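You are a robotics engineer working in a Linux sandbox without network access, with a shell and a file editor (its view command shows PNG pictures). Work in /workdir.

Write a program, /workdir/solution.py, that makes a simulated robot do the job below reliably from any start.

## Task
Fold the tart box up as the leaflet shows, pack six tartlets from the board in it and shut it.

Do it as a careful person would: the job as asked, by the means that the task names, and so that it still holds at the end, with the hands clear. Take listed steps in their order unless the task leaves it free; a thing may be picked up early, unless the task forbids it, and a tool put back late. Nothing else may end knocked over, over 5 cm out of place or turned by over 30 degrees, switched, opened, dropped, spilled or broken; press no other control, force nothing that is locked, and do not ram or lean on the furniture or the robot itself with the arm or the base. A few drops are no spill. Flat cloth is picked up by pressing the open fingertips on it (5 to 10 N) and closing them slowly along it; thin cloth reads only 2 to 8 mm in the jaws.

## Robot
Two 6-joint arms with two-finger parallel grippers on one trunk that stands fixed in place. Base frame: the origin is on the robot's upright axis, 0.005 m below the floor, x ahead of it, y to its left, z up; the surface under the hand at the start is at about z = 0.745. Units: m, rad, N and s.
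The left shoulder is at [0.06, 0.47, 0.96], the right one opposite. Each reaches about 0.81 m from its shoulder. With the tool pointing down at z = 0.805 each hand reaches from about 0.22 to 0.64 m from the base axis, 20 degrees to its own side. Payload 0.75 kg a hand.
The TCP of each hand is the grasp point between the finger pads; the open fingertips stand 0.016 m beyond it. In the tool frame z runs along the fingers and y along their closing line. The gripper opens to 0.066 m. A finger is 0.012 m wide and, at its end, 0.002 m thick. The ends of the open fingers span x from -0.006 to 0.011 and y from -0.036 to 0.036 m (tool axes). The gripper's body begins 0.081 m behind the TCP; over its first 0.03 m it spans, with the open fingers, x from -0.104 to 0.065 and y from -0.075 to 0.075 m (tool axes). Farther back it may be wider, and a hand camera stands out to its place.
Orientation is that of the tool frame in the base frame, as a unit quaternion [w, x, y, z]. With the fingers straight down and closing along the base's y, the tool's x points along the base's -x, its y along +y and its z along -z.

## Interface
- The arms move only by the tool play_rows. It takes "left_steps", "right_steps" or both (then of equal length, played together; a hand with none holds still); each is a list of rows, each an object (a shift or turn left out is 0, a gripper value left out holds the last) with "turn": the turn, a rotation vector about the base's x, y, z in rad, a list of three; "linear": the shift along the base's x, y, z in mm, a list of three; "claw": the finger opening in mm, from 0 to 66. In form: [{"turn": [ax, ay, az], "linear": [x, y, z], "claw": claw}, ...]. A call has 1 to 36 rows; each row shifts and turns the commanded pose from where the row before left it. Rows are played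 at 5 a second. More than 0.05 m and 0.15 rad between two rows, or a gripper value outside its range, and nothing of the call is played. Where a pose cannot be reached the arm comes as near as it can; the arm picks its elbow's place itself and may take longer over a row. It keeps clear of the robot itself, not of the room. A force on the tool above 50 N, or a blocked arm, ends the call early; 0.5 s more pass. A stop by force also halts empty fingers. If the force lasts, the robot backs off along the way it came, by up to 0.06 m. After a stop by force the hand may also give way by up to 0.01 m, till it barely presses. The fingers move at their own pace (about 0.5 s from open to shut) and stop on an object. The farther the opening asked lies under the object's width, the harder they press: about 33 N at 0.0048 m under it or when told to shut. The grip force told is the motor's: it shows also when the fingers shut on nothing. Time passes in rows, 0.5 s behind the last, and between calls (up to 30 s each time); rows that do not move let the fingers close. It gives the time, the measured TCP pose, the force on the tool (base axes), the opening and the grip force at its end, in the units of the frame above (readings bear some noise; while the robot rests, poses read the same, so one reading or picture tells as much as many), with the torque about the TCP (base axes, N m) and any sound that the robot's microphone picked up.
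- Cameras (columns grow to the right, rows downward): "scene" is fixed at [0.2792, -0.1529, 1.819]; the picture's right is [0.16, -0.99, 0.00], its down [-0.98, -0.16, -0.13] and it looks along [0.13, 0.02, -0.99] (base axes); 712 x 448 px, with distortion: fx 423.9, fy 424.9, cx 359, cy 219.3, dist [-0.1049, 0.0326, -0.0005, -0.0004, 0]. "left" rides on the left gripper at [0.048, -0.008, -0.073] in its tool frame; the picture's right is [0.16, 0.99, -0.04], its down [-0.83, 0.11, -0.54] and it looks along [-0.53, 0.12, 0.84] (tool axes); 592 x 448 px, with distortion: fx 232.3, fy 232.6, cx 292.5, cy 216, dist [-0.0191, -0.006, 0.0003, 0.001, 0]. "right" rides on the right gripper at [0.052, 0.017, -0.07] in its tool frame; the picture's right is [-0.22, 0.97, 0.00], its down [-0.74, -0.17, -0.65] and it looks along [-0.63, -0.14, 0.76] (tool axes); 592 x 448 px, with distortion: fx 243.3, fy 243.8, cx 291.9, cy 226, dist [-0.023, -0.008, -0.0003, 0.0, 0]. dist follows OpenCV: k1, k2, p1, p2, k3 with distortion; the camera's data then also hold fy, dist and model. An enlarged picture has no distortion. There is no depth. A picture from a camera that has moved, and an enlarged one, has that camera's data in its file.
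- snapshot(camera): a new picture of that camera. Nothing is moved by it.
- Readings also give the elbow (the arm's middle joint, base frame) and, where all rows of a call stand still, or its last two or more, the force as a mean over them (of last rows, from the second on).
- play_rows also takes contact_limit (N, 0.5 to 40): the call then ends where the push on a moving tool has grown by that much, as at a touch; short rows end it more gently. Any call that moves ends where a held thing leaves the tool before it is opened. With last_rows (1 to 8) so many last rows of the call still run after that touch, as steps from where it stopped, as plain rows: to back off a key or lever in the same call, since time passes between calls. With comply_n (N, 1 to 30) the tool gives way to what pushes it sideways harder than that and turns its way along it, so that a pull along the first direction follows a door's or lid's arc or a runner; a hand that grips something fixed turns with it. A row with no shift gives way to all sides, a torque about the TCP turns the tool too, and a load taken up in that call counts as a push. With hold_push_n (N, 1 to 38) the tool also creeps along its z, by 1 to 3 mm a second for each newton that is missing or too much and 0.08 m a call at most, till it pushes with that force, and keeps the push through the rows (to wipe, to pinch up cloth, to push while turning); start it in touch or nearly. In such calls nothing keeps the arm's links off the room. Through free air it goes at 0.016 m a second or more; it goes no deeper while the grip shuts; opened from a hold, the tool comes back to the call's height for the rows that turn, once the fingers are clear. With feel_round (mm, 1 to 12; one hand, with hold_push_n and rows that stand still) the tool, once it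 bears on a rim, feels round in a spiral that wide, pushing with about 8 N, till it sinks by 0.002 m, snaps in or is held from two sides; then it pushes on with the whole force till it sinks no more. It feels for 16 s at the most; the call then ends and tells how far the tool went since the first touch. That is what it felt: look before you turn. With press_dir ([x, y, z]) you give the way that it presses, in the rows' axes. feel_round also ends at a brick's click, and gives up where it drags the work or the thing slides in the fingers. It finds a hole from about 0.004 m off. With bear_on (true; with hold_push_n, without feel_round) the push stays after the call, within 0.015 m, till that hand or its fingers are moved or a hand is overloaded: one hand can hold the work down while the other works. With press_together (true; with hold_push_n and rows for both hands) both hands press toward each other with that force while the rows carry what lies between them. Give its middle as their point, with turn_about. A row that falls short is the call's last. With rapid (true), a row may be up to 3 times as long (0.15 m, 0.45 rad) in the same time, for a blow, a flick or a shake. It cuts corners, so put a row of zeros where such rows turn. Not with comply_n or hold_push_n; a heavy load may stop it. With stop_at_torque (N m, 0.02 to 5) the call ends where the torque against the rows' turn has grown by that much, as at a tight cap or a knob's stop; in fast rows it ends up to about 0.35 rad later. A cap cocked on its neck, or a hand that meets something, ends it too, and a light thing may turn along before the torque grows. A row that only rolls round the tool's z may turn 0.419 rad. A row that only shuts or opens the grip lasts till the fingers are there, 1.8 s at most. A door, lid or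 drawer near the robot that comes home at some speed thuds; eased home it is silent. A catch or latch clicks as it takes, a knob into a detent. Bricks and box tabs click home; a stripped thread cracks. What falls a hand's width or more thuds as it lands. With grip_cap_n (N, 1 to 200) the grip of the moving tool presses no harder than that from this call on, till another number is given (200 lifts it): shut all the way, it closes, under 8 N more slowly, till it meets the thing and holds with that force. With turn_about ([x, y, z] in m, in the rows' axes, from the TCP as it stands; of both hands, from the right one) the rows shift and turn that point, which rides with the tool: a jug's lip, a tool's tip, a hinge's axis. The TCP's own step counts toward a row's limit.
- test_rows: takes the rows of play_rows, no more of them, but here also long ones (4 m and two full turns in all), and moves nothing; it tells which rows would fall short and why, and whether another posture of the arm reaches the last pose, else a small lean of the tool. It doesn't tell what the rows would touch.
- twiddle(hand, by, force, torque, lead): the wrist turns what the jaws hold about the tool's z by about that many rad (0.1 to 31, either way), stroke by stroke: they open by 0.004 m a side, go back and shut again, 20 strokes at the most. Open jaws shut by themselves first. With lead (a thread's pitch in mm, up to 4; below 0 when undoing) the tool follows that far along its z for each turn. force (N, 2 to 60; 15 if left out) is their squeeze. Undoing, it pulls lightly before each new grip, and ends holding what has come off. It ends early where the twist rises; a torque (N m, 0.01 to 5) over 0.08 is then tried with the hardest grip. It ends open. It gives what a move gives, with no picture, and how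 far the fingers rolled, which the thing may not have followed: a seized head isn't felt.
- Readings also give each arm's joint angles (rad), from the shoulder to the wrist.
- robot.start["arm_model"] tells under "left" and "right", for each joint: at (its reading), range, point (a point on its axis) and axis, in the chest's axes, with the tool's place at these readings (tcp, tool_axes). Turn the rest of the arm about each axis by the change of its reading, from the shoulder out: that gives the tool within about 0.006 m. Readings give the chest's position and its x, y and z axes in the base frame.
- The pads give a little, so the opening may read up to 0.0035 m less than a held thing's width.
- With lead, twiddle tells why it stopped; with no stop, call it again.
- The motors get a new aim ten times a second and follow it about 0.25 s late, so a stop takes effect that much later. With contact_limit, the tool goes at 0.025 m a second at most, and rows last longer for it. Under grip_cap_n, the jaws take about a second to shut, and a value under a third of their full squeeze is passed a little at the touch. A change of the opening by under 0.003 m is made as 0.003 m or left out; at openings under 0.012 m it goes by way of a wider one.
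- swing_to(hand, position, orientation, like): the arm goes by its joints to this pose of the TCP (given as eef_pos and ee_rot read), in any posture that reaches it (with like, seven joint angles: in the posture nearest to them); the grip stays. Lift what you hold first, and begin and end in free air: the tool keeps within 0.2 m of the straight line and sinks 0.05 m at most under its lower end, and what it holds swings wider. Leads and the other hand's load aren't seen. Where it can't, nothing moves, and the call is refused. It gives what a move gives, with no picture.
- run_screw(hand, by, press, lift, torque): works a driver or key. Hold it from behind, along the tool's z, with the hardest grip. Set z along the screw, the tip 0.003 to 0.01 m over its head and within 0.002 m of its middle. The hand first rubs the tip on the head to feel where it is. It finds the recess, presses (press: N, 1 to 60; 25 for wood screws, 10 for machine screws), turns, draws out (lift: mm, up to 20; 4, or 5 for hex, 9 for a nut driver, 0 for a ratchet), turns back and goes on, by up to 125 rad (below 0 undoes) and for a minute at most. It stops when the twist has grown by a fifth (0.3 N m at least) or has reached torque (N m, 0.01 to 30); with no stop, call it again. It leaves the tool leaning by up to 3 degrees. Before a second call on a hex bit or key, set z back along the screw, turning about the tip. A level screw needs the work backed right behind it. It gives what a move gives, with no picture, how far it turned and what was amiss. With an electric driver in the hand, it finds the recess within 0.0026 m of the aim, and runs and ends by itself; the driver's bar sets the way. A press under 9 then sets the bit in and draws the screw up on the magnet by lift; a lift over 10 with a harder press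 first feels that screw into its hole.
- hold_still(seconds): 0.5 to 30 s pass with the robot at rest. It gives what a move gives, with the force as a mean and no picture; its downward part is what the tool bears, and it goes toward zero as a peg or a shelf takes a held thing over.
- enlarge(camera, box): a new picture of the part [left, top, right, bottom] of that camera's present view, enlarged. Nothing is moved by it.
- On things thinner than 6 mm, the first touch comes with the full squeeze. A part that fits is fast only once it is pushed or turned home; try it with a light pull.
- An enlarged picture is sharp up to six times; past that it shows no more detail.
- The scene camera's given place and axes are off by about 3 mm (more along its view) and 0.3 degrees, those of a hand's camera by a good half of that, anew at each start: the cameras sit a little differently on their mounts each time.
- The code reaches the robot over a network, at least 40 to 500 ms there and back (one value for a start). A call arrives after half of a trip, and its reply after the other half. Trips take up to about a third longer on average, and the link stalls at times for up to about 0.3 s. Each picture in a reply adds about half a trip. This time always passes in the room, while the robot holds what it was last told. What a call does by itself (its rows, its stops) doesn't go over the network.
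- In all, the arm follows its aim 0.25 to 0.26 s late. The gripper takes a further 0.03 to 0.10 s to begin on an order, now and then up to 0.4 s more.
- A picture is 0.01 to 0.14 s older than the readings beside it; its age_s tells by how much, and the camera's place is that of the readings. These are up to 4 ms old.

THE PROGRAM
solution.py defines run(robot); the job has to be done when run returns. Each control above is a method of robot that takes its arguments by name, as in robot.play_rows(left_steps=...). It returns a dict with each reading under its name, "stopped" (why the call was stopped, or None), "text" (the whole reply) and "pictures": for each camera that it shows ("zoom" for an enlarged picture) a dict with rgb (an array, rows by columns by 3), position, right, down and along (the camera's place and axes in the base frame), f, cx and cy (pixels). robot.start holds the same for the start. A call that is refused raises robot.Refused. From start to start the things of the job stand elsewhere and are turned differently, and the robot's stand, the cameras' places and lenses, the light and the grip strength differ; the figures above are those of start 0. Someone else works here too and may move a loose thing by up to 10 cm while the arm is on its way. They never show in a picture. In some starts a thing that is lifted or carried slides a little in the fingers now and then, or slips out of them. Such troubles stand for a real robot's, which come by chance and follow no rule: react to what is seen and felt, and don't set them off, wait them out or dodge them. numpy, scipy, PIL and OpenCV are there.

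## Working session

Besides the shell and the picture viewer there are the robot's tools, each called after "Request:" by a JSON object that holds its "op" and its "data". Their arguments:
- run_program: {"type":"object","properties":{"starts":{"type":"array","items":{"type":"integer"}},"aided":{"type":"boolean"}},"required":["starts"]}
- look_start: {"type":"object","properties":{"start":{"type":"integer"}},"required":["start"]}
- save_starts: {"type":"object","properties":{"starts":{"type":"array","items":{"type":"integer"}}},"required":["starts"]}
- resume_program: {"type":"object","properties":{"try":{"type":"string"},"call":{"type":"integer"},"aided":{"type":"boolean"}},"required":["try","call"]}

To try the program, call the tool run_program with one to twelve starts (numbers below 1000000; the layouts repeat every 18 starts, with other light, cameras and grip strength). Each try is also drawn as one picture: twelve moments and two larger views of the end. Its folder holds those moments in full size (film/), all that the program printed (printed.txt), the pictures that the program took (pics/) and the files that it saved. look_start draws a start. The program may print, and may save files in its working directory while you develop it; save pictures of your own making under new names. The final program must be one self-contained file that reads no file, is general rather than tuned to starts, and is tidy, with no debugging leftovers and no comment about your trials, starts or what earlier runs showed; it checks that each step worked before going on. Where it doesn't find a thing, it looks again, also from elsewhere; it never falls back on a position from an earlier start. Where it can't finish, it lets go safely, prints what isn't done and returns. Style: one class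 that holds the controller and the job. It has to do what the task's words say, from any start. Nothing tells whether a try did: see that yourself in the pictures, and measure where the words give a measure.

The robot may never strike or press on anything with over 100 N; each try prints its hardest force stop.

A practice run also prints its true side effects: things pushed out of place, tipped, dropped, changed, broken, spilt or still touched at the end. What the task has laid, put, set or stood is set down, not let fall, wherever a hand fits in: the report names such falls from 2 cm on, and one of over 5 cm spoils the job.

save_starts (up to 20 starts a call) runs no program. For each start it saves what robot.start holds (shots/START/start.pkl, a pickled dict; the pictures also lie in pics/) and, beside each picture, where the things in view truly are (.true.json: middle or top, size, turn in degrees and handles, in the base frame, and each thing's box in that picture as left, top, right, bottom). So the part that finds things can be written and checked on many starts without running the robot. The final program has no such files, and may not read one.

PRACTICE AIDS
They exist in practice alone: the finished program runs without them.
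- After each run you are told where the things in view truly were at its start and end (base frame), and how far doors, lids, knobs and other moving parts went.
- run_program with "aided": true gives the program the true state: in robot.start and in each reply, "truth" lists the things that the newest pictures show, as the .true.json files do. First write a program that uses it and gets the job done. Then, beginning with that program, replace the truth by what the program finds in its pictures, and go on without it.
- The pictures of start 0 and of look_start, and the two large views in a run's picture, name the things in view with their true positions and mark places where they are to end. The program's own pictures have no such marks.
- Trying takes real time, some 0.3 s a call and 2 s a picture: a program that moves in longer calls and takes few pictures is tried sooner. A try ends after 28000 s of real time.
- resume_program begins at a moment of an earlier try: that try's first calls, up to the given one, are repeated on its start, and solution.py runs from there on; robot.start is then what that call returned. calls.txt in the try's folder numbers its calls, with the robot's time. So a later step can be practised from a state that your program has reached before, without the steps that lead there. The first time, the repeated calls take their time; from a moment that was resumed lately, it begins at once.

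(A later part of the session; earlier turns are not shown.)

```bash
cd /workdir && wc -l src/* dev/* && cat mk.sh
```

```text
  155 src/a_head.py
  122 src/b_vis.py
  287 src/c_ctl.py
  154 src/d_see.py
   62 src/e_plan.py
  148 src/f_flap.py
  107 src/g_front.py
   59 src/h_back.py
   36 dev/dry.py
   15 dev/e1.py
   23 dev/e2.py
   24 dev/e3.py
   21 dev/e4.py
   11 dev/e5.py
   13 dev/e6.py
   49 dev/f1.py
   81 dev/harness.py
   12 dev/lay.py
   89 dev/lib0.py
   16 dev/lib1.py
   71 dev/lib2.py
    8 dev/off.py
   16 dev/ov.py
   18 dev/plan_plot.py
   28 dev/sysid.py
   21 dev/t_cal.py
   55 dev/vis0.py
    9 dev/x1.py
   15 dev/x2.py
    8 dev/x3.py
    3 dev/x4.py
    3 dev/x5.py
 1739 total
#!/bin/bash
# usage: mk.sh exp.py [run-number mark]   (dev build; with run+mark embeds the saved state for resume_program)
cd /workdir; cat src/[a-w]_*.py dev/harness.py $1 > solution.py
if [ -n "$2" ]; then python3 - <<P >> solution.py
import zlib,glob,pickle,sys
d=glob.glob('runs/$2*')[0]; b=open(d+'/state_$3.pkl','rb').read(); print('STATE=%r'%b); print(d,pickle.loads(zlib.decompress(b))['n'],file=sys.stderr)
P
fi
python3 -m py_compile solution.py
```

```bash
cd /workdir && cat src/a_head.py src/b_vis.py
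```

```text
"""Fold the tart box, pack six tartlets in it and shut it."""
import re

import cv2
import numpy as np
from scipy.spatial.transform import Rotation


def vec(*values):
    return np.array(values, float)


def unit(v):
    v = np.asarray(v, float)
    return v / (np.linalg.norm(v, axis=-1, keepdims=True) + 1e-12)


def sin(degrees):
    return np.sin(np.radians(degrees))


def cos(degrees):
    return np.cos(np.radians(degrees))


def bearing(v):
    return np.degrees(np.arctan2(v[1], v[0]))


def turn(rotation_vector):
    return cv2.Rodrigues(np.asarray(rotation_vector, float))[0]


def about(axis, degrees):
    return turn(np.radians(degrees) * np.asarray(axis, float))


def rotvec(matrix):
    return Rotation.from_matrix(matrix).as_rotvec()


def tool_axes(along, closing):
    """The tool's orientation from the way its fingers point and the line they close on."""
    z = unit(along)
    y = unit(closing - z * (closing @ z))
    return np.c_[np.cross(y, z), y, z]


X, Y, Z = np.eye(3)
HANDS = ("left", "right")

# The arms. All lengths in this program are in mm.
SHOULDER = {"left": vec(60, 470, 960), "right": vec(60, -470, 960)}
JOINT_SIGN = {"left": vec(-1, 1, 1, -1, 1, -1), "right": np.ones(6)}
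UPPER_ARM, FOREARM, HAND, ELBOW_CRANK = 305.85, 300.0, 199.8, 0.196
JOINT_LOW = vec(-3.054, -1.815, 0.26, -3.054, 0.26, -3.054)      # elbow and wrist stay short of straight
JOINT_HIGH = vec(3.054, 1.22, 3.106, 3.054, 2.199, 3.054)
JOINT_STICTION = vec(3.8, 12.5, 8.5, 3, 2.5, 5) / 1000          # rad
JOINT_STIFFNESS = vec(90, 235, 220, 70, 130, 25) * 1000         # N mm / rad


def forward(hand, q):
    """The TCP's place and axes, and the Jacobian of its place and turn."""
    swivel = turn(Z * q[0])
    elbow = SHOULDER[hand] + swivel @ turn(Y * (q[1] + ELBOW_CRANK)) @ Z * UPPER_ARM
    forearm = swivel @ turn(Y * (q[1] + q[2])) @ turn(Z * q[3])
    wrist = elbow + forearm[:, 2] * FOREARM
    axes = forearm @ turn(Y * q[4]) @ turn(Z * q[5])
    tcp = wrist + axes[:, 2] * HAND
    spins = np.array([Z, swivel[:, 1], swivel[:, 1], forearm[:, 2], forearm[:, 1], axes[:, 2]])
    pivots = np.array([SHOULDER[hand], SHOULDER[hand], elbow, wrist, wrist, wrist])
    return tcp, axes, spins, pivots


def inverse(hand, tcp, axes):
    """The joint angles for a TCP pose, or None beyond the arm's length."""
    wrist = tcp - axes[:, 2] * HAND - SHOULDER[hand]
    c = (wrist @ wrist - UPPER_ARM ** 2 - FOREARM ** 2) / (2 * UPPER_ARM * FOREARM)
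    if abs(c) > 1:
        return None
    bend = np.arccos(c)
    swivel = np.arctan2(wrist[1], wrist[0])
    lift = np.arctan2(np.hypot(*wrist[:2]), wrist[2]) - np.arctan2(FOREARM * np.sin(bend), UPPER_ARM + FOREARM * c)
    m = (turn(Z * swivel) @ turn(Y * (lift + bend))).T @ axes
    return vec(swivel, lift - ELBOW_CRANK, bend + ELBOW_CRANK, np.arctan2(m[1, 2], m[0, 2]),
               np.arccos(np.clip(m[2, 2], -1, 1)), np.arctan2(m[2, 1], -m[2, 0]))


# The blank, laid flat: x runs across it, y from the front wall to the lid, and the origin is under the
# middle of the base. Each panel: its parent, the way out over its crease, the crease's distance, its corners.
CARD = 3.2


def strip(near_half, near, far_half, far):
    return [(-near_half, near), (near_half, near), (far_half, far), (-far_half, far)]


PANELS = {
    "base": (None, Y, 0, strip(96.5, -86.5, 96.5, 86.5)),
    "front wall": ("base", -Y, 86.5, strip(98.1, -86.5, 98.1, -133.5)),
    "wall top": ("front wall", -Y, 133.5, strip(93.8, -133.5, 93.5, -140.5)),
    "inner wall": ("wall top", -Y, 140.5, strip(93.5, -140.5, 90.8, -185.3)),
    "back wall": ("base", Y, 86.5, strip(96.6, 86.5, 96.6, 134.3)),
    "lid": ("back wall", Y, 134.3, strip(92.7, 134.3, 92.7, 297)),
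    "lid flap": ("lid", Y, 297, strip(87.6, 297, 75.3, 336)),
}
SIDES = {-1: "left", 1: "right"}
for _sign, _side in SIDES.items():
    for _name, _parent, _out, _crease, _corners in (
            ("side", "base", X * _sign, 96.5, [(96.5, -83.5), (143.7, -83.5), (143.7, 83.5), (96.5, 83.5)]),
            ("front ear", _side + " side", -Y, 83.3, [(100.3, -83.3), (100.3, -143), (131.4, -143), (141.7, -123.2), (141.7, -83.3)]),
            ("back ear", _side + " side", Y, 83.3, [(100.3, 83.3), (100.3, 138), (131.5, 138), (141.7, 117.8), (141.7, 83.3)]),
            ("tab", "inner wall", -Y, 185.3, [(35.5, -185.3), (38, -188.3), (68.5, -188.3), (71, -185.3)]),
            ("lid wing", "lid", X * _sign, 92.7, [(92.7, 138), (107, 146.7), (115, 155), (123.3, 167.5), (131.3, 183.5),
                                                 (131.3, 275), (92.7, 290.5)])):
        PANELS[_side + " " + _name] = (_parent, _out, _crease, [(x * _sign, y) for x, y in _corners])
CREASES = [name for name in PANELS if name != "base" and not name.endswith("tab")]


def rest_angle(folded):
    """What is left of a fold when the card has sprung back."""
    return 0.63 * (folded - 12)


def panel_frames(angles):
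    """For each panel, the turn and shift that take it from the flat blank to the box with these crease angles."""
    frames = {"base": (np.eye(3), np.zeros(3))}
    for name, (parent, out, crease, _) in list(PANELS.items())[1:]:
        axes, shift = frames[parent]
        if angles.get(name):
            fold, pivot = about(vec(out[1], -out[0], 0), angles[name]), out * crease + Z * CARD / 2
            axes, shift = axes @ fold, shift + axes @ (pivot - fold @ pivot)
        frames[name] = axes, shift
    return frames


def panel_edges(corners):
    """Start, end and outward normal of each edge of a convex panel, halfway through the card."""
    start = np.c_[corners, np.full(len(corners), CARD / 2)]
    end = np.roll(start, -1, 0)
    out = unit(np.cross(end - start, Z))
    return start, end, out * np.sign(((start - start.mean(0)) * out).sum(1))[:, None]


def rim_points(spacing=4.0):
    """Points along all panels' edges: panel number, place and outward normal."""
    found = []
    for number, panel in enumerate(PANELS.values()):
        for a, b, out in zip(*panel_edges(panel[3])):
            count = int(np.linalg.norm(b - a) / spacing) - 1
            found += [(number, a + (b - a) * (k + 1) / (count + 1), out) for k in range(count)]
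    return [np.array(column) for column in zip(*found)]


RIM_PANEL, RIM_POINT, RIM_OUT = rim_points()


def project(picture, points):
    """Pixels of points given in the camera's own axes."""
    depth = np.maximum(points[..., 2], 1)
    x, y = points[..., 0] / depth, points[..., 1] / depth
    k = picture.get("dist", np.zeros(5))
    r2 = np.minimum(x * x + y * y, 4)
    radial = 1 + r2 * (k[0] + r2 * (k[1] + r2 * k[4]))
    x, y = (x * radial + 2 * k[2] * x * y + k[3] * (r2 + 2 * x * x),
            y * radial + 2 * k[3] * x * y + k[2] * (r2 + 2 * y * y))
    return np.stack([picture["cx"] + picture["f"] * x, picture["cy"] + picture.get("fy", picture["f"]) * y], -1)


def sample(image, pixels):
    pixels = pixels.astype(np.float32)
    return cv2.remap(image, pixels[..., 0], pixels[..., 1], cv2.INTER_LINEAR)


def greenness(colours):
    return np.log((colours[..., 1] + 8) / (colours[..., 0] + 8))


def place_points(frames, panel, points):
    axes, shifts = (np.array(column) for column in zip(*frames.values()))
    return np.einsum("nij,nj->ni", axes[panel], points) + shifts[panel]


def meets_box(frames, eye, rays):
    """Which of the rays from the eye (box frame) meet the box."""
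    hit = np.zeros(len(rays), bool)
    for name, (axes, shift) in frames.items():
        start, _, out = panel_edges(PANELS[name][3])
        origin, ways = (eye - shift) @ axes, rays @ axes
        for level in (0, CARD / 2, CARD):
            at = origin + ways * ((level - origin[2]) / (ways[:, 2] + 1e-9))[:, None]
            hit |= (at @ out.T - (start * out).sum(1) < 0.2).all(1)
    return hit


def match_outline(picture, eye, axes, angles, reach):
    """Look, within `reach` pixels of the box's expected outline, for where card borders on table.

    eye and axes are the camera's, in the box frame. Returns the outline's points (panel, flat place), the pixels and
    normals found for them, and how many points that should have shown were missed.
    """
    frames = panel_frames(angles)
    turned = np.array([frame[0] for frame in frames.values()])[RIM_PANEL]
    middle = place_points(frames, RIM_PANEL, RIM_POINT)
    out = np.einsum("nij,nj->ni", turned, RIM_OUT)
    across = unit(np.cross(middle - eye, np.cross(out, turned[:, :, 2])))
    across *= np.sign((across * out).sum(1))[:, None]
    flat = RIM_POINT + Z * CARD / 2 * np.sign((across * turned[:, :, 2]).sum(1))[:, None]
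    rays = place_points(frames, RIM_PANEL, flat) - eye
    far = np.linalg.norm(rays, axis=1)[:, None]
    pixel = project(picture, rays @ axes)
    height, width = picture["rgb"].shape[:2]
    keep = (rays @ axes[:, 2] > 0.5 * far[:, 0]) & (pixel > 4).all(1) & (pixel < (width - 5, height - 5)).all(1)
    for step in (2, 5):
        keep[keep] = ~meets_box(frames, eye, (rays + across * far * step / picture["f"])[keep])
    if keep.sum() < 5:
        return None
    tangent = unit(project(picture, (rays + np.cross(out, turned[:, :, 2])) @ axes) - pixel)
    normal = np.c_[tangent[:, 1], -tangent[:, 0]]
    normal *= np.sign(((project(picture, (rays + across) @ axes) - pixel) * normal).sum(1))[:, None]
    pixel, normal = pixel[keep], normal[keep]

    steps = np.arange(-reach - 4, reach + 4.1, 0.5)
    colours = sample(picture["smooth"], pixel[:, None] + normal[:, None] * steps[:, None])
    band = cv2.blur(colours, (5, 1))
    inner, outer = band[:, 2:-14], band[:, 14:-2]
    level = np.percentile(colours[..., 1], 90)
    rise = greenness(outer) - greenness(inner)
    valid = (rise > 0.07) & (inner[..., 1] > 0.42 * level) & (inner[..., 0] > 0.8 * outer[..., 0]) & (outer[..., 1] > 0.25 * level)
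    if valid.any():
        valid &= greenness(inner) > np.median(greenness(inner)[valid]) - 0.13
    white = cv2.GaussianBlur(colours[..., 0] - 0.5 * colours[..., 1], (5, 1), 1)
    fall = (white[:, 6:-10] - white[:, 10:-6]) / (inner[..., 1] + 20)
    best = np.clip((fall * valid).argmax(1), 1, fall.shape[1] - 2)
    rows = np.arange(len(best))
    a, b, c = fall[rows, best - 1], fall[rows, best], fall[rows, best + 1]
    found = valid[rows, best] & (b >= np.maximum(a, c)) & (b > 0.02)
    offset = steps[best + 8] + 0.25 * (a - c) / np.minimum(a - 2 * b + c, -1e-9)
    missed = ~found & (colours[:, len(steps) // 2 - 8:len(steps) // 2 + 9, 1].min(1) > 0.42 * level)
    return dict(panel=RIM_PANEL[keep][found], flat=flat[keep][found], normal=normal[found],
                pixel=(pixel + normal * offset[:, None])[found], missed=RIM_PANEL[keep][missed])


def outline_errors(picture, eye, axes, angles, match):
    points = place_points(panel_frames(angles), match["panel"], match["flat"])
    return ((project(picture, (points - eye) @ axes) - match["pixel"]) * match["normal"]).sum(1)


def fit_outline(pictures, model, start, spread, reaches, prior=None):
    """Adjust parameters till the box's outline fits the pictures.

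    model(parameters, picture) gives the camera's place and axes in the box frame, and the crease angles. `spread` is
    how far each parameter may be from `prior`. Returns the parameters, their spread afterwards, and for each panel the
    number of outline points that fit and that don't.
    """
    x = np.array(start, float)
    prior = x.copy() if prior is None else prior
    normal_matrix = np.eye(len(x))
    for reach in reaches:
        matches = [(picture, match_outline(picture, *model(x, picture), reach)) for picture in pictures]
        matches = [(picture, match) for picture, match in matches if match]

        def errors(p):
            return np.concatenate([[]] + [outline_errors(picture, *model(p, picture), match) for picture, match in matches])

        error = errors(x)
        slope = np.array([(errors(x + step * 1e-3) - error) * 1e3 for step in np.diag(spread)]).T
        for scale in (reach, reach / 2, reach / 3, reach / 4):
            weight = 1 / (1 + (error / scale) ** 2) ** 2 / max(1, reach / 4) ** 2
            normal_matrix = slope.T @ (slope * weight[:, None]) + np.eye(len(x))
            change = -np.linalg.solve(normal_matrix, slope.T @ (weight * error) + (x - prior) / spread)
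            x, error = x + change * spread, error + slope @ change
    panel, missed = (np.concatenate([[]] + [match[key] for _, match in matches]).astype(int) for key in ("panel", "missed"))
    close = abs(errors(x)) < 1.5
    fit_outline.last = matches, errors(x)  # DEV
    good, bad = (np.bincount(p, minlength=len(PANELS)) for p in (panel[close], np.r_[panel[~close], missed]))
    return x, spread * np.sqrt(np.diag(np.linalg.inv(normal_matrix))), good, bad
```

```bash
cd /workdir && cat src/c_ctl.py
```

```text
class Trouble(Exception):
    """A step did not go as it should."""


def gravity_sag(hand, q):
    """How far each joint gives under the arm's weight."""
    _, axes, spins, pivots = forward(hand, q)
    links = (unit(pivots[2] - pivots[1]), unit(pivots[3] - pivots[2]), axes[:, 2])
    gives = (vec(0, 13, 0, 0, 0, 0), vec(0, 9, 10, 0, 0, 0), vec(0, 3, 3, 6, 6, 0))
    return (sum(spins @ np.cross(link, -Z) * give for link, give in zip(links, gives)) + vec(0, 0, 3, 0, 2, 0)) / 1000


def waypoint(at, axes, claw, finger=0, gap=None, push=(0, 0, 0), speed=20.0):
    """A fingertip (finger -1 or 1, 0 for midway) at a place, pushing with a force, reached at `speed` mm a row."""
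    tip = vec(3, finger * ((claw if gap is None else gap) / 2 + 1), 16)
    return dict(tcp=at - axes @ tip, axes=axes, tip=tip, claw=float(claw), push=np.asarray(push, float), speed=speed)


def backed(point, by, claw):
    return dict(point, tcp=point["tcp"] - point["axes"][:, 2] * by, claw=claw, push=np.zeros(3), speed=20.0)


def taking(point, opening):
    """The way in to pinch something at a waypoint."""
    return [backed(point, 50, opening), backed(point, 0, opening)] + [backed(point, 0, 0)] * 4


def leaving(point):
    """The way to ease a pinch and draw back."""
    return [backed(point, 0, claw) for claw in (0, 8, 14, 24, 24)] + [backed(point, 45, 24)]


def pinching(way, opening):
    return taking(way[0], opening) + way + leaving(way[-1])


BOARD, TARTLET_HEIGHT, TARTLET_RADIUS = 12.0, 22.0, 25.0
PLINTH_EDGE, PLINTH_TOP = 181.0, 875.0
HAND_HULL = np.array([(x, y, z) for x, half, z in ((3, 36, 16), (-25, 70, -75), (25, 70, -75), (-25, 70, -115), (25, 70, -115),
                                                   (-115, 25, -100), (-115, 25, -145), (50, 25, -70), (-30, 35, -200), (30, 35, -200))
                      for y in (-half, half)], float)
HAND_BALLS = np.array([(3, 0, 0, 20), (0, -25, -45, 35), (0, 25, -45, 35), (0, -55, -95, 32), (0, 0, -95, 35), (0, 55, -95, 32),
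                       (-85, 0, -122, 38), (57, 0, -78, 28), (0, 0, -150, 48), (0, 0, -200, 48)], float)
PARKED = {"left": vec(240, 660, 980), "right": vec(260, -520, 980)}
LANE = (300.0, 410.0)
ARM_ERRORS = vec(*[2.5] * 6, 8, 8, 8, 1.5, 1.5, 1.5, 0.2, 0.2, 0.2)
CELL = 4.0
GRID = np.dstack(np.meshgrid(np.arange(60, 900, CELL), np.arange(-600, 1000, CELL), indexing="ij"))


def on_grid(image, places):
    cells = np.clip(np.round((places[..., :2] - GRID[0, 0]) / CELL).astype(int), 0, np.array(image.shape[:2]) - 1)
    return image[cells[..., 0], cells[..., 1]]


def on_boxes(boxes, x, y):
    """Where a point of the box lies on the table, for each of several places of the box."""
    c, s = cos(boxes[:, 2]), sin(boxes[:, 2])
    return boxes[:, :2] + np.c_[x * c - y * s, x * s + y * c]


def hand_balls(way):
    return np.array([point["tcp"] + HAND_BALLS[:, :3] @ point["axes"].T for point in way])


def room_between(left, right):
    return (np.linalg.norm(left[:, None, :, None] - right[None, :, None], axis=-1) - HAND_BALLS[:, 3:] - HAND_BALLS[:, 3]).min()


class TartBoxJob:
    def __init__(self, robot):
        self.robot = robot
        self.reading = robot.start
        self.errors = {hand: np.zeros(15) for hand in HANDS}    # joint zeros, base shift, camera shift and turn
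        self.commanded = {hand: self.read_pose(hand) for hand in HANDS}
        self.wanted = {hand: self.pose(hand) for hand in HANDS}
        self.claw = {hand: None for hand in HANDS}
        self.push = {hand: np.zeros(3) for hand in HANDS}
        self.lead = {hand: np.outer((1, -1), JOINT_STICTION) for hand in HANDS}    # of the command, going up and down
        self.heading = {hand: np.zeros(6) for hand in HANDS}
        self.table = 745.0
        self.box = np.zeros(3)                                  # x, y, yaw
        self.angles = dict.fromkeys(CREASES, 0.0)
        self.heights = np.zeros(GRID.shape[:2])                 # of what else stands on the table

    # ---- Arms

    def call(self, control, **arguments):
        reply = getattr(self.robot, control)(**arguments)
        if "left_eef_pos" in reply:
            self.reading = reply
        return reply

    def read_pose(self, hand):
        w, x, y, z = self.reading[hand + "_ee_rot"]
        return np.array(self.reading[hand + "_eef_pos"]) * 1000, Rotation.from_quat([x, y, z, w]).as_matrix()

    def motors(self, hand):
        coarse = np.delete(self.reading[hand + "_joint angles"], 2) * JOINT_SIGN[hand]
        fine = inverse(hand, *self.read_pose(hand))
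        return fine if fine is not None and abs(fine - coarse).max() < 0.02 else coarse

    def pose(self, hand, motors=None, errors=None):
        """Where the TCP truly is."""
        errors = self.errors[hand] if errors is None else errors
        tcp, axes = forward(hand, (self.motors(hand) if motors is None else motors) + np.radians(errors[:6]))[:2]
        return tcp + errors[6:9], axes

    def gap(self, hand):
        return float(np.clip(self.reading[hand + "_finger_gap"] * 1000, 0, 66))

    def joints(self, hand, tcp, axes, margin=0.0):
        """The motor angles that truly give this pose, or None where the arm can't take it."""
        q = inverse(hand, tcp - self.errors[hand][6:9], axes)
        if q is None:
            return None
        q = q - np.radians(self.errors[hand][:6])
        return q if (q > JOINT_LOW + margin).all() and (q < JOINT_HIGH - margin).all() else None

    def can_reach(self, hand, point, margin=0.15):
        q = self.joints(hand, point["tcp"], point["axes"], margin)
        if q is None:
            return False
        for tcp, axes in (self.command(hand, q, point["push"]), (point["tcp"], point["axes"])):
            hull = tcp + HAND_HULL @ axes.T
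            if ((hull[:, 0] < PLINTH_EDGE + 40 * margin) & (hull[:, 2] < PLINTH_TOP)).any():
                return False
        return (hull[:, 2] - on_grid(self.heights, hull))[2:].min() > self.table + 5 + 60 * margin

    def effort(self, hand, way):
        """How awkward a way is: out of reach, near the arm's limits, much leaning, or much turning of the wrist."""
        if not all(self.can_reach(hand, point, 0.0) for point in way):
            return 1000.0
        wrist = abs(self.joints(hand, way[0]["tcp"], way[0]["axes"]) - self.motors(hand)).max()
        tight = not all(self.can_reach(hand, point) for point in way)
        return 3 * wrist + 20 * tight + 40 * np.hypot(*way[0]["axes"][:2, 2])

    def best_ways(self, **choices):
        """Of several ways for one hand or both: those of least effort that keep the hands apart."""
        ways = [choices.get(hand) or [[dict(tcp=self.wanted[hand][0], axes=self.wanted[hand][1], push=self.push[hand])]] for hand in HANDS]
        cost = np.add.outer(*([self.effort(hand, way) for way in own] for hand, own in zip(HANDS, ways)))
        room = np.array([[room_between(left, right) for right in map(hand_balls, ways[1])] for left in map(hand_balls, ways[0])])
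        best = np.unravel_index((cost - 0.5 * np.minimum(room, 70) - 3 * np.minimum(room, 25)).argmin(), cost.shape)
        chosen = [own[k] for hand, own, k in zip(HANDS, ways, best) if hand in choices]
        return chosen if len(chosen) > 1 else chosen[0]

    def command(self, hand, q, push):
        """The pose to command so that the joints come to q, allowing for their sag, their friction and the push wanted."""
        tcp, _, spins, pivots = forward(hand, q)
        strain = np.cross(spins, tcp - pivots) @ push / JOINT_STIFFNESS
        lead = (self.lead[hand] * (1 + np.outer((1, -1), self.heading[hand]))).mean(0)
        return forward(hand, np.clip(q - gravity_sag(hand, q) + lead + strain, JOINT_LOW + 0.01, JOINT_HIGH - 0.03))[:2]

    def play(self, commands, options):
        """Play as many of the commands (for each hand: place, axes, opening) as one call takes. Returns the rest, and why it stopped."""
        rows, done = {hand + "_steps": [] for hand in commands[0]}, []
        for number, command in enumerate(commands):
            steps = {hand: (tcp - self.commanded[hand][0], rotvec(axes @ self.commanded[hand][1].T)) for hand, (tcp, axes, _) in command.items()}
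            count = int(max(max(np.linalg.norm(shift) / 49, np.linalg.norm(spin) / 0.148) for shift, spin in steps.values())) + 1
            if len(done) + count > 36:
                break
            for hand, (tcp, axes, claw) in command.items():
                row = {"linear": list(steps[hand][0] / count), "turn": list(steps[hand][1] / count)}
                rows[hand + "_steps"] += [row if claw in (None, self.claw[hand]) else dict(row, claw=claw)] + [row] * (count - 1)
                self.commanded[hand], self.claw[hand] = (tcp, axes), claw
            done += [number] * count
        reply = self.call("play_rows", **rows, **options)
        if "out of reach" in reply["text"]:
            for hand in commands[0]:
                self.wake(hand)
            return commands, "an arm fell short"
        if not reply["stopped"]:
            return commands[done[-1] + 1:], None
        for hand in commands[0]:
            self.commanded[hand], self.claw[hand] = self.read_pose(hand), None
        row = re.search(r"stopped in row (\d+)", reply["text"])
        return commands[done[:int(row[1]) if row else None][-1]:], reply["stopped"]

    def path(self, hand, way):
        """Joint angles, opening and push, row by row. A waypoint with no speed is reached by the joints' own way."""
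        (tcp, axes), push = self.wanted[hand], self.push[hand]
        q = self.joints(hand, tcp, axes)
        steps = [(self.motors(hand) if q is None else q, self.claw[hand], push)]
        for point in way:
            begin, q0 = tcp + axes @ point["tip"], steps[-1][0]
            shift, spin = point["tcp"] + point["axes"] @ point["tip"] - begin, rotvec(point["axes"] @ axes.T)
            q1 = self.joints(hand, point["tcp"], point["axes"])
            if q1 is None:
                raise Trouble(f"the {hand} arm can't reach there")
            if point["speed"]:
                count = int(max(np.linalg.norm(shift) / point["speed"], np.linalg.norm(spin) / 0.1)) + 1
            else:
                count = int(max(np.linalg.norm(shift) / 40, np.linalg.norm(spin) / 0.13, abs(q1 - q0).max() / 0.18)) + 1
            eased = point is way[-1] and np.linalg.norm(shift) > 8 * count
            for part in np.r_[1:count, [count - 0.4, count - 0.1] if eased else [], count] / count:
                now = turn(spin * part) @ axes
                q = self.joints(hand, begin + shift * part - now @ point["tip"], now) if point["speed"] else q0 + (q1 - q0) * part
                if q is None or abs(q - steps[-1][0]).max() > 1:
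                    raise Trouble(f"the {hand} arm can't follow that way")
                steps.append((q, point["claw"], push + (point["push"] - push) * part))
            tcp, axes, push = point["tcp"], point["axes"], point["push"]
        return steps

    def move(self, left=(), right=(), carrying=False, **options):
        """Take one hand or both through waypoints."""
        ways = {hand: list(way) for hand, way in zip(HANDS, (left, right)) if len(way)}
        paths = {hand: self.path(hand, way) for hand, way in ways.items()}
        tracks = {hand: [] for hand in ways}
        for hand, path in paths.items():
            if path[-1][1] != path[-2][1]:
                path.append(path[-1])
            # The fingers answer a row sooner than the arm does, so they are told a row later.
            for (q_before, claw, _), (q, _, push) in zip(path, path[1:]):
                self.heading[hand] = np.clip(self.heading[hand] + (q - q_before) / 0.002, -1, 1)
                tracks[hand].append((*self.command(hand, q, push), claw))
            last = ways[hand][-1]
            self.wanted[hand], self.push[hand] = (last["tcp"], last["axes"]), last["push"]
        commands = [{hand: track[min(k, len(track) - 1)] for hand, track in tracks.items()} for k in range(max(map(len, tracks.values())))]
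        stops = 0
        while commands:
            commands, why = self.play(commands, options)
            stops += bool(why)
            # Card that parts from a finger while it is being folded stops a call too; the fold then goes on.
            if why and (carrying or stops > 4 or "left the tool" not in why):
                for hand in ways:
                    self.wanted[hand], self.push[hand] = self.pose(hand), np.zeros(3)
                raise Trouble(why)

    def settle(self, hand, way, within=1.5, **options):
        """Move through free air, then nudge the joints that friction has left off their aim."""
        for _ in range(4):
            self.move(**{hand: way}, **options)
            off = self.joints(hand, *self.wanted[hand]) - self.motors(hand)
            heading, usual = self.heading[hand], np.outer((1, -1), JOINT_STICTION)
            learnt = np.array([heading == 1, heading == -1]) * off * np.where(off * heading > 0, 0.7, 0.4)
            self.lead[hand] = np.clip(self.lead[hand] + learnt, usual - 0.012, usual + 0.012)
            if np.linalg.norm(self.pose(hand)[0] - self.wanted[hand][0]) < within:
                return
            self.heading[hand], way = np.where(abs(off) > 0.001, np.sign(off), 0), way[-1:]

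    def here(self, hand):
        tcp, axes = self.wanted[hand]
        return waypoint(tcp + axes @ vec(3, 0, 16), axes, self.gap(hand) if self.claw[hand] is None else self.claw[hand])

    def aloft(self, hand, point):
        """The waypoint raised clear of the box, and drawn towards the shoulder as far as the arm needs it."""
        top = max(place_points(panel_frames(self.angles), RIM_PANEL, RIM_POINT)[:, 2].max(), 50) + 35
        tcp = point["tcp"] + Z * max(self.table + top - (point["tcp"] + HAND_HULL @ point["axes"].T)[:, 2].min(), 0)
        for back in range(0, 100, 8):
            nearer = tcp + unit((SHOULDER[hand] - tcp + HAND * point["axes"][:, 2]) * (1, 1, 0)) * back
            if self.joints(hand, nearer, point["axes"]) is not None:
                return dict(point, tcp=nearer, push=np.zeros(3), speed=0)
        return dict(point, speed=0)

    def route(self, hand, point):
        """The way to a waypoint over everything that lies on the table."""
        ends = [self.aloft(hand, self.here(hand)), self.aloft(hand, point)]
        first, last = (self.joints(hand, end["tcp"], end["axes"]) for end in ends)
        if first is None or last is None:
            return [ends[1], dict(point, speed=0)]
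        middle = [self.pose(hand, q) for q in np.linspace(first, last, int(abs(last - first).max() / 0.7) + 2)[1:-1]]
        return [ends[0], *(self.aloft(hand, dict(ends[1], tcp=tcp, axes=axes)) for tcp, axes in middle), ends[1], dict(point, speed=0)]

    def travel(self, hand, point):
        self.move(**{hand: self.route(hand, point) + [point]})

    def approach(self, hand, way, within=2.5):
        """Come to rest at the second waypoint of a way, by way of the first."""
        self.lead[hand] = np.outer((1, -1), JOINT_STICTION)
        self.settle(hand, self.route(hand, way[0]) + [dict(way[1], speed=20)], within, grip_cap_n=200)

    def follow(self, hand, way, within=2.5):
        self.approach(hand, way, within)
        self.move(**{hand: way[2:]})

    def park(self, *hands):
        self.move(**{hand: self.route(hand, waypoint(PARKED[hand], tool_axes(-Z, Y), 66)) for hand in hands})

    def wake(self, hand):
        """Make the arm's commanded pose a known one."""
        tcp, axes = self.read_pose(hand)
        x, y, z, w = Rotation.from_matrix(axes).as_quat()
        self.call("swing_to", hand=hand, position=list(tcp / 1000), orientation=[w, x, y, z],
                  like=list(self.reading[hand + "_joint angles"]))
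        self.commanded[hand], self.wanted[hand] = (tcp, axes), self.pose(hand)
```

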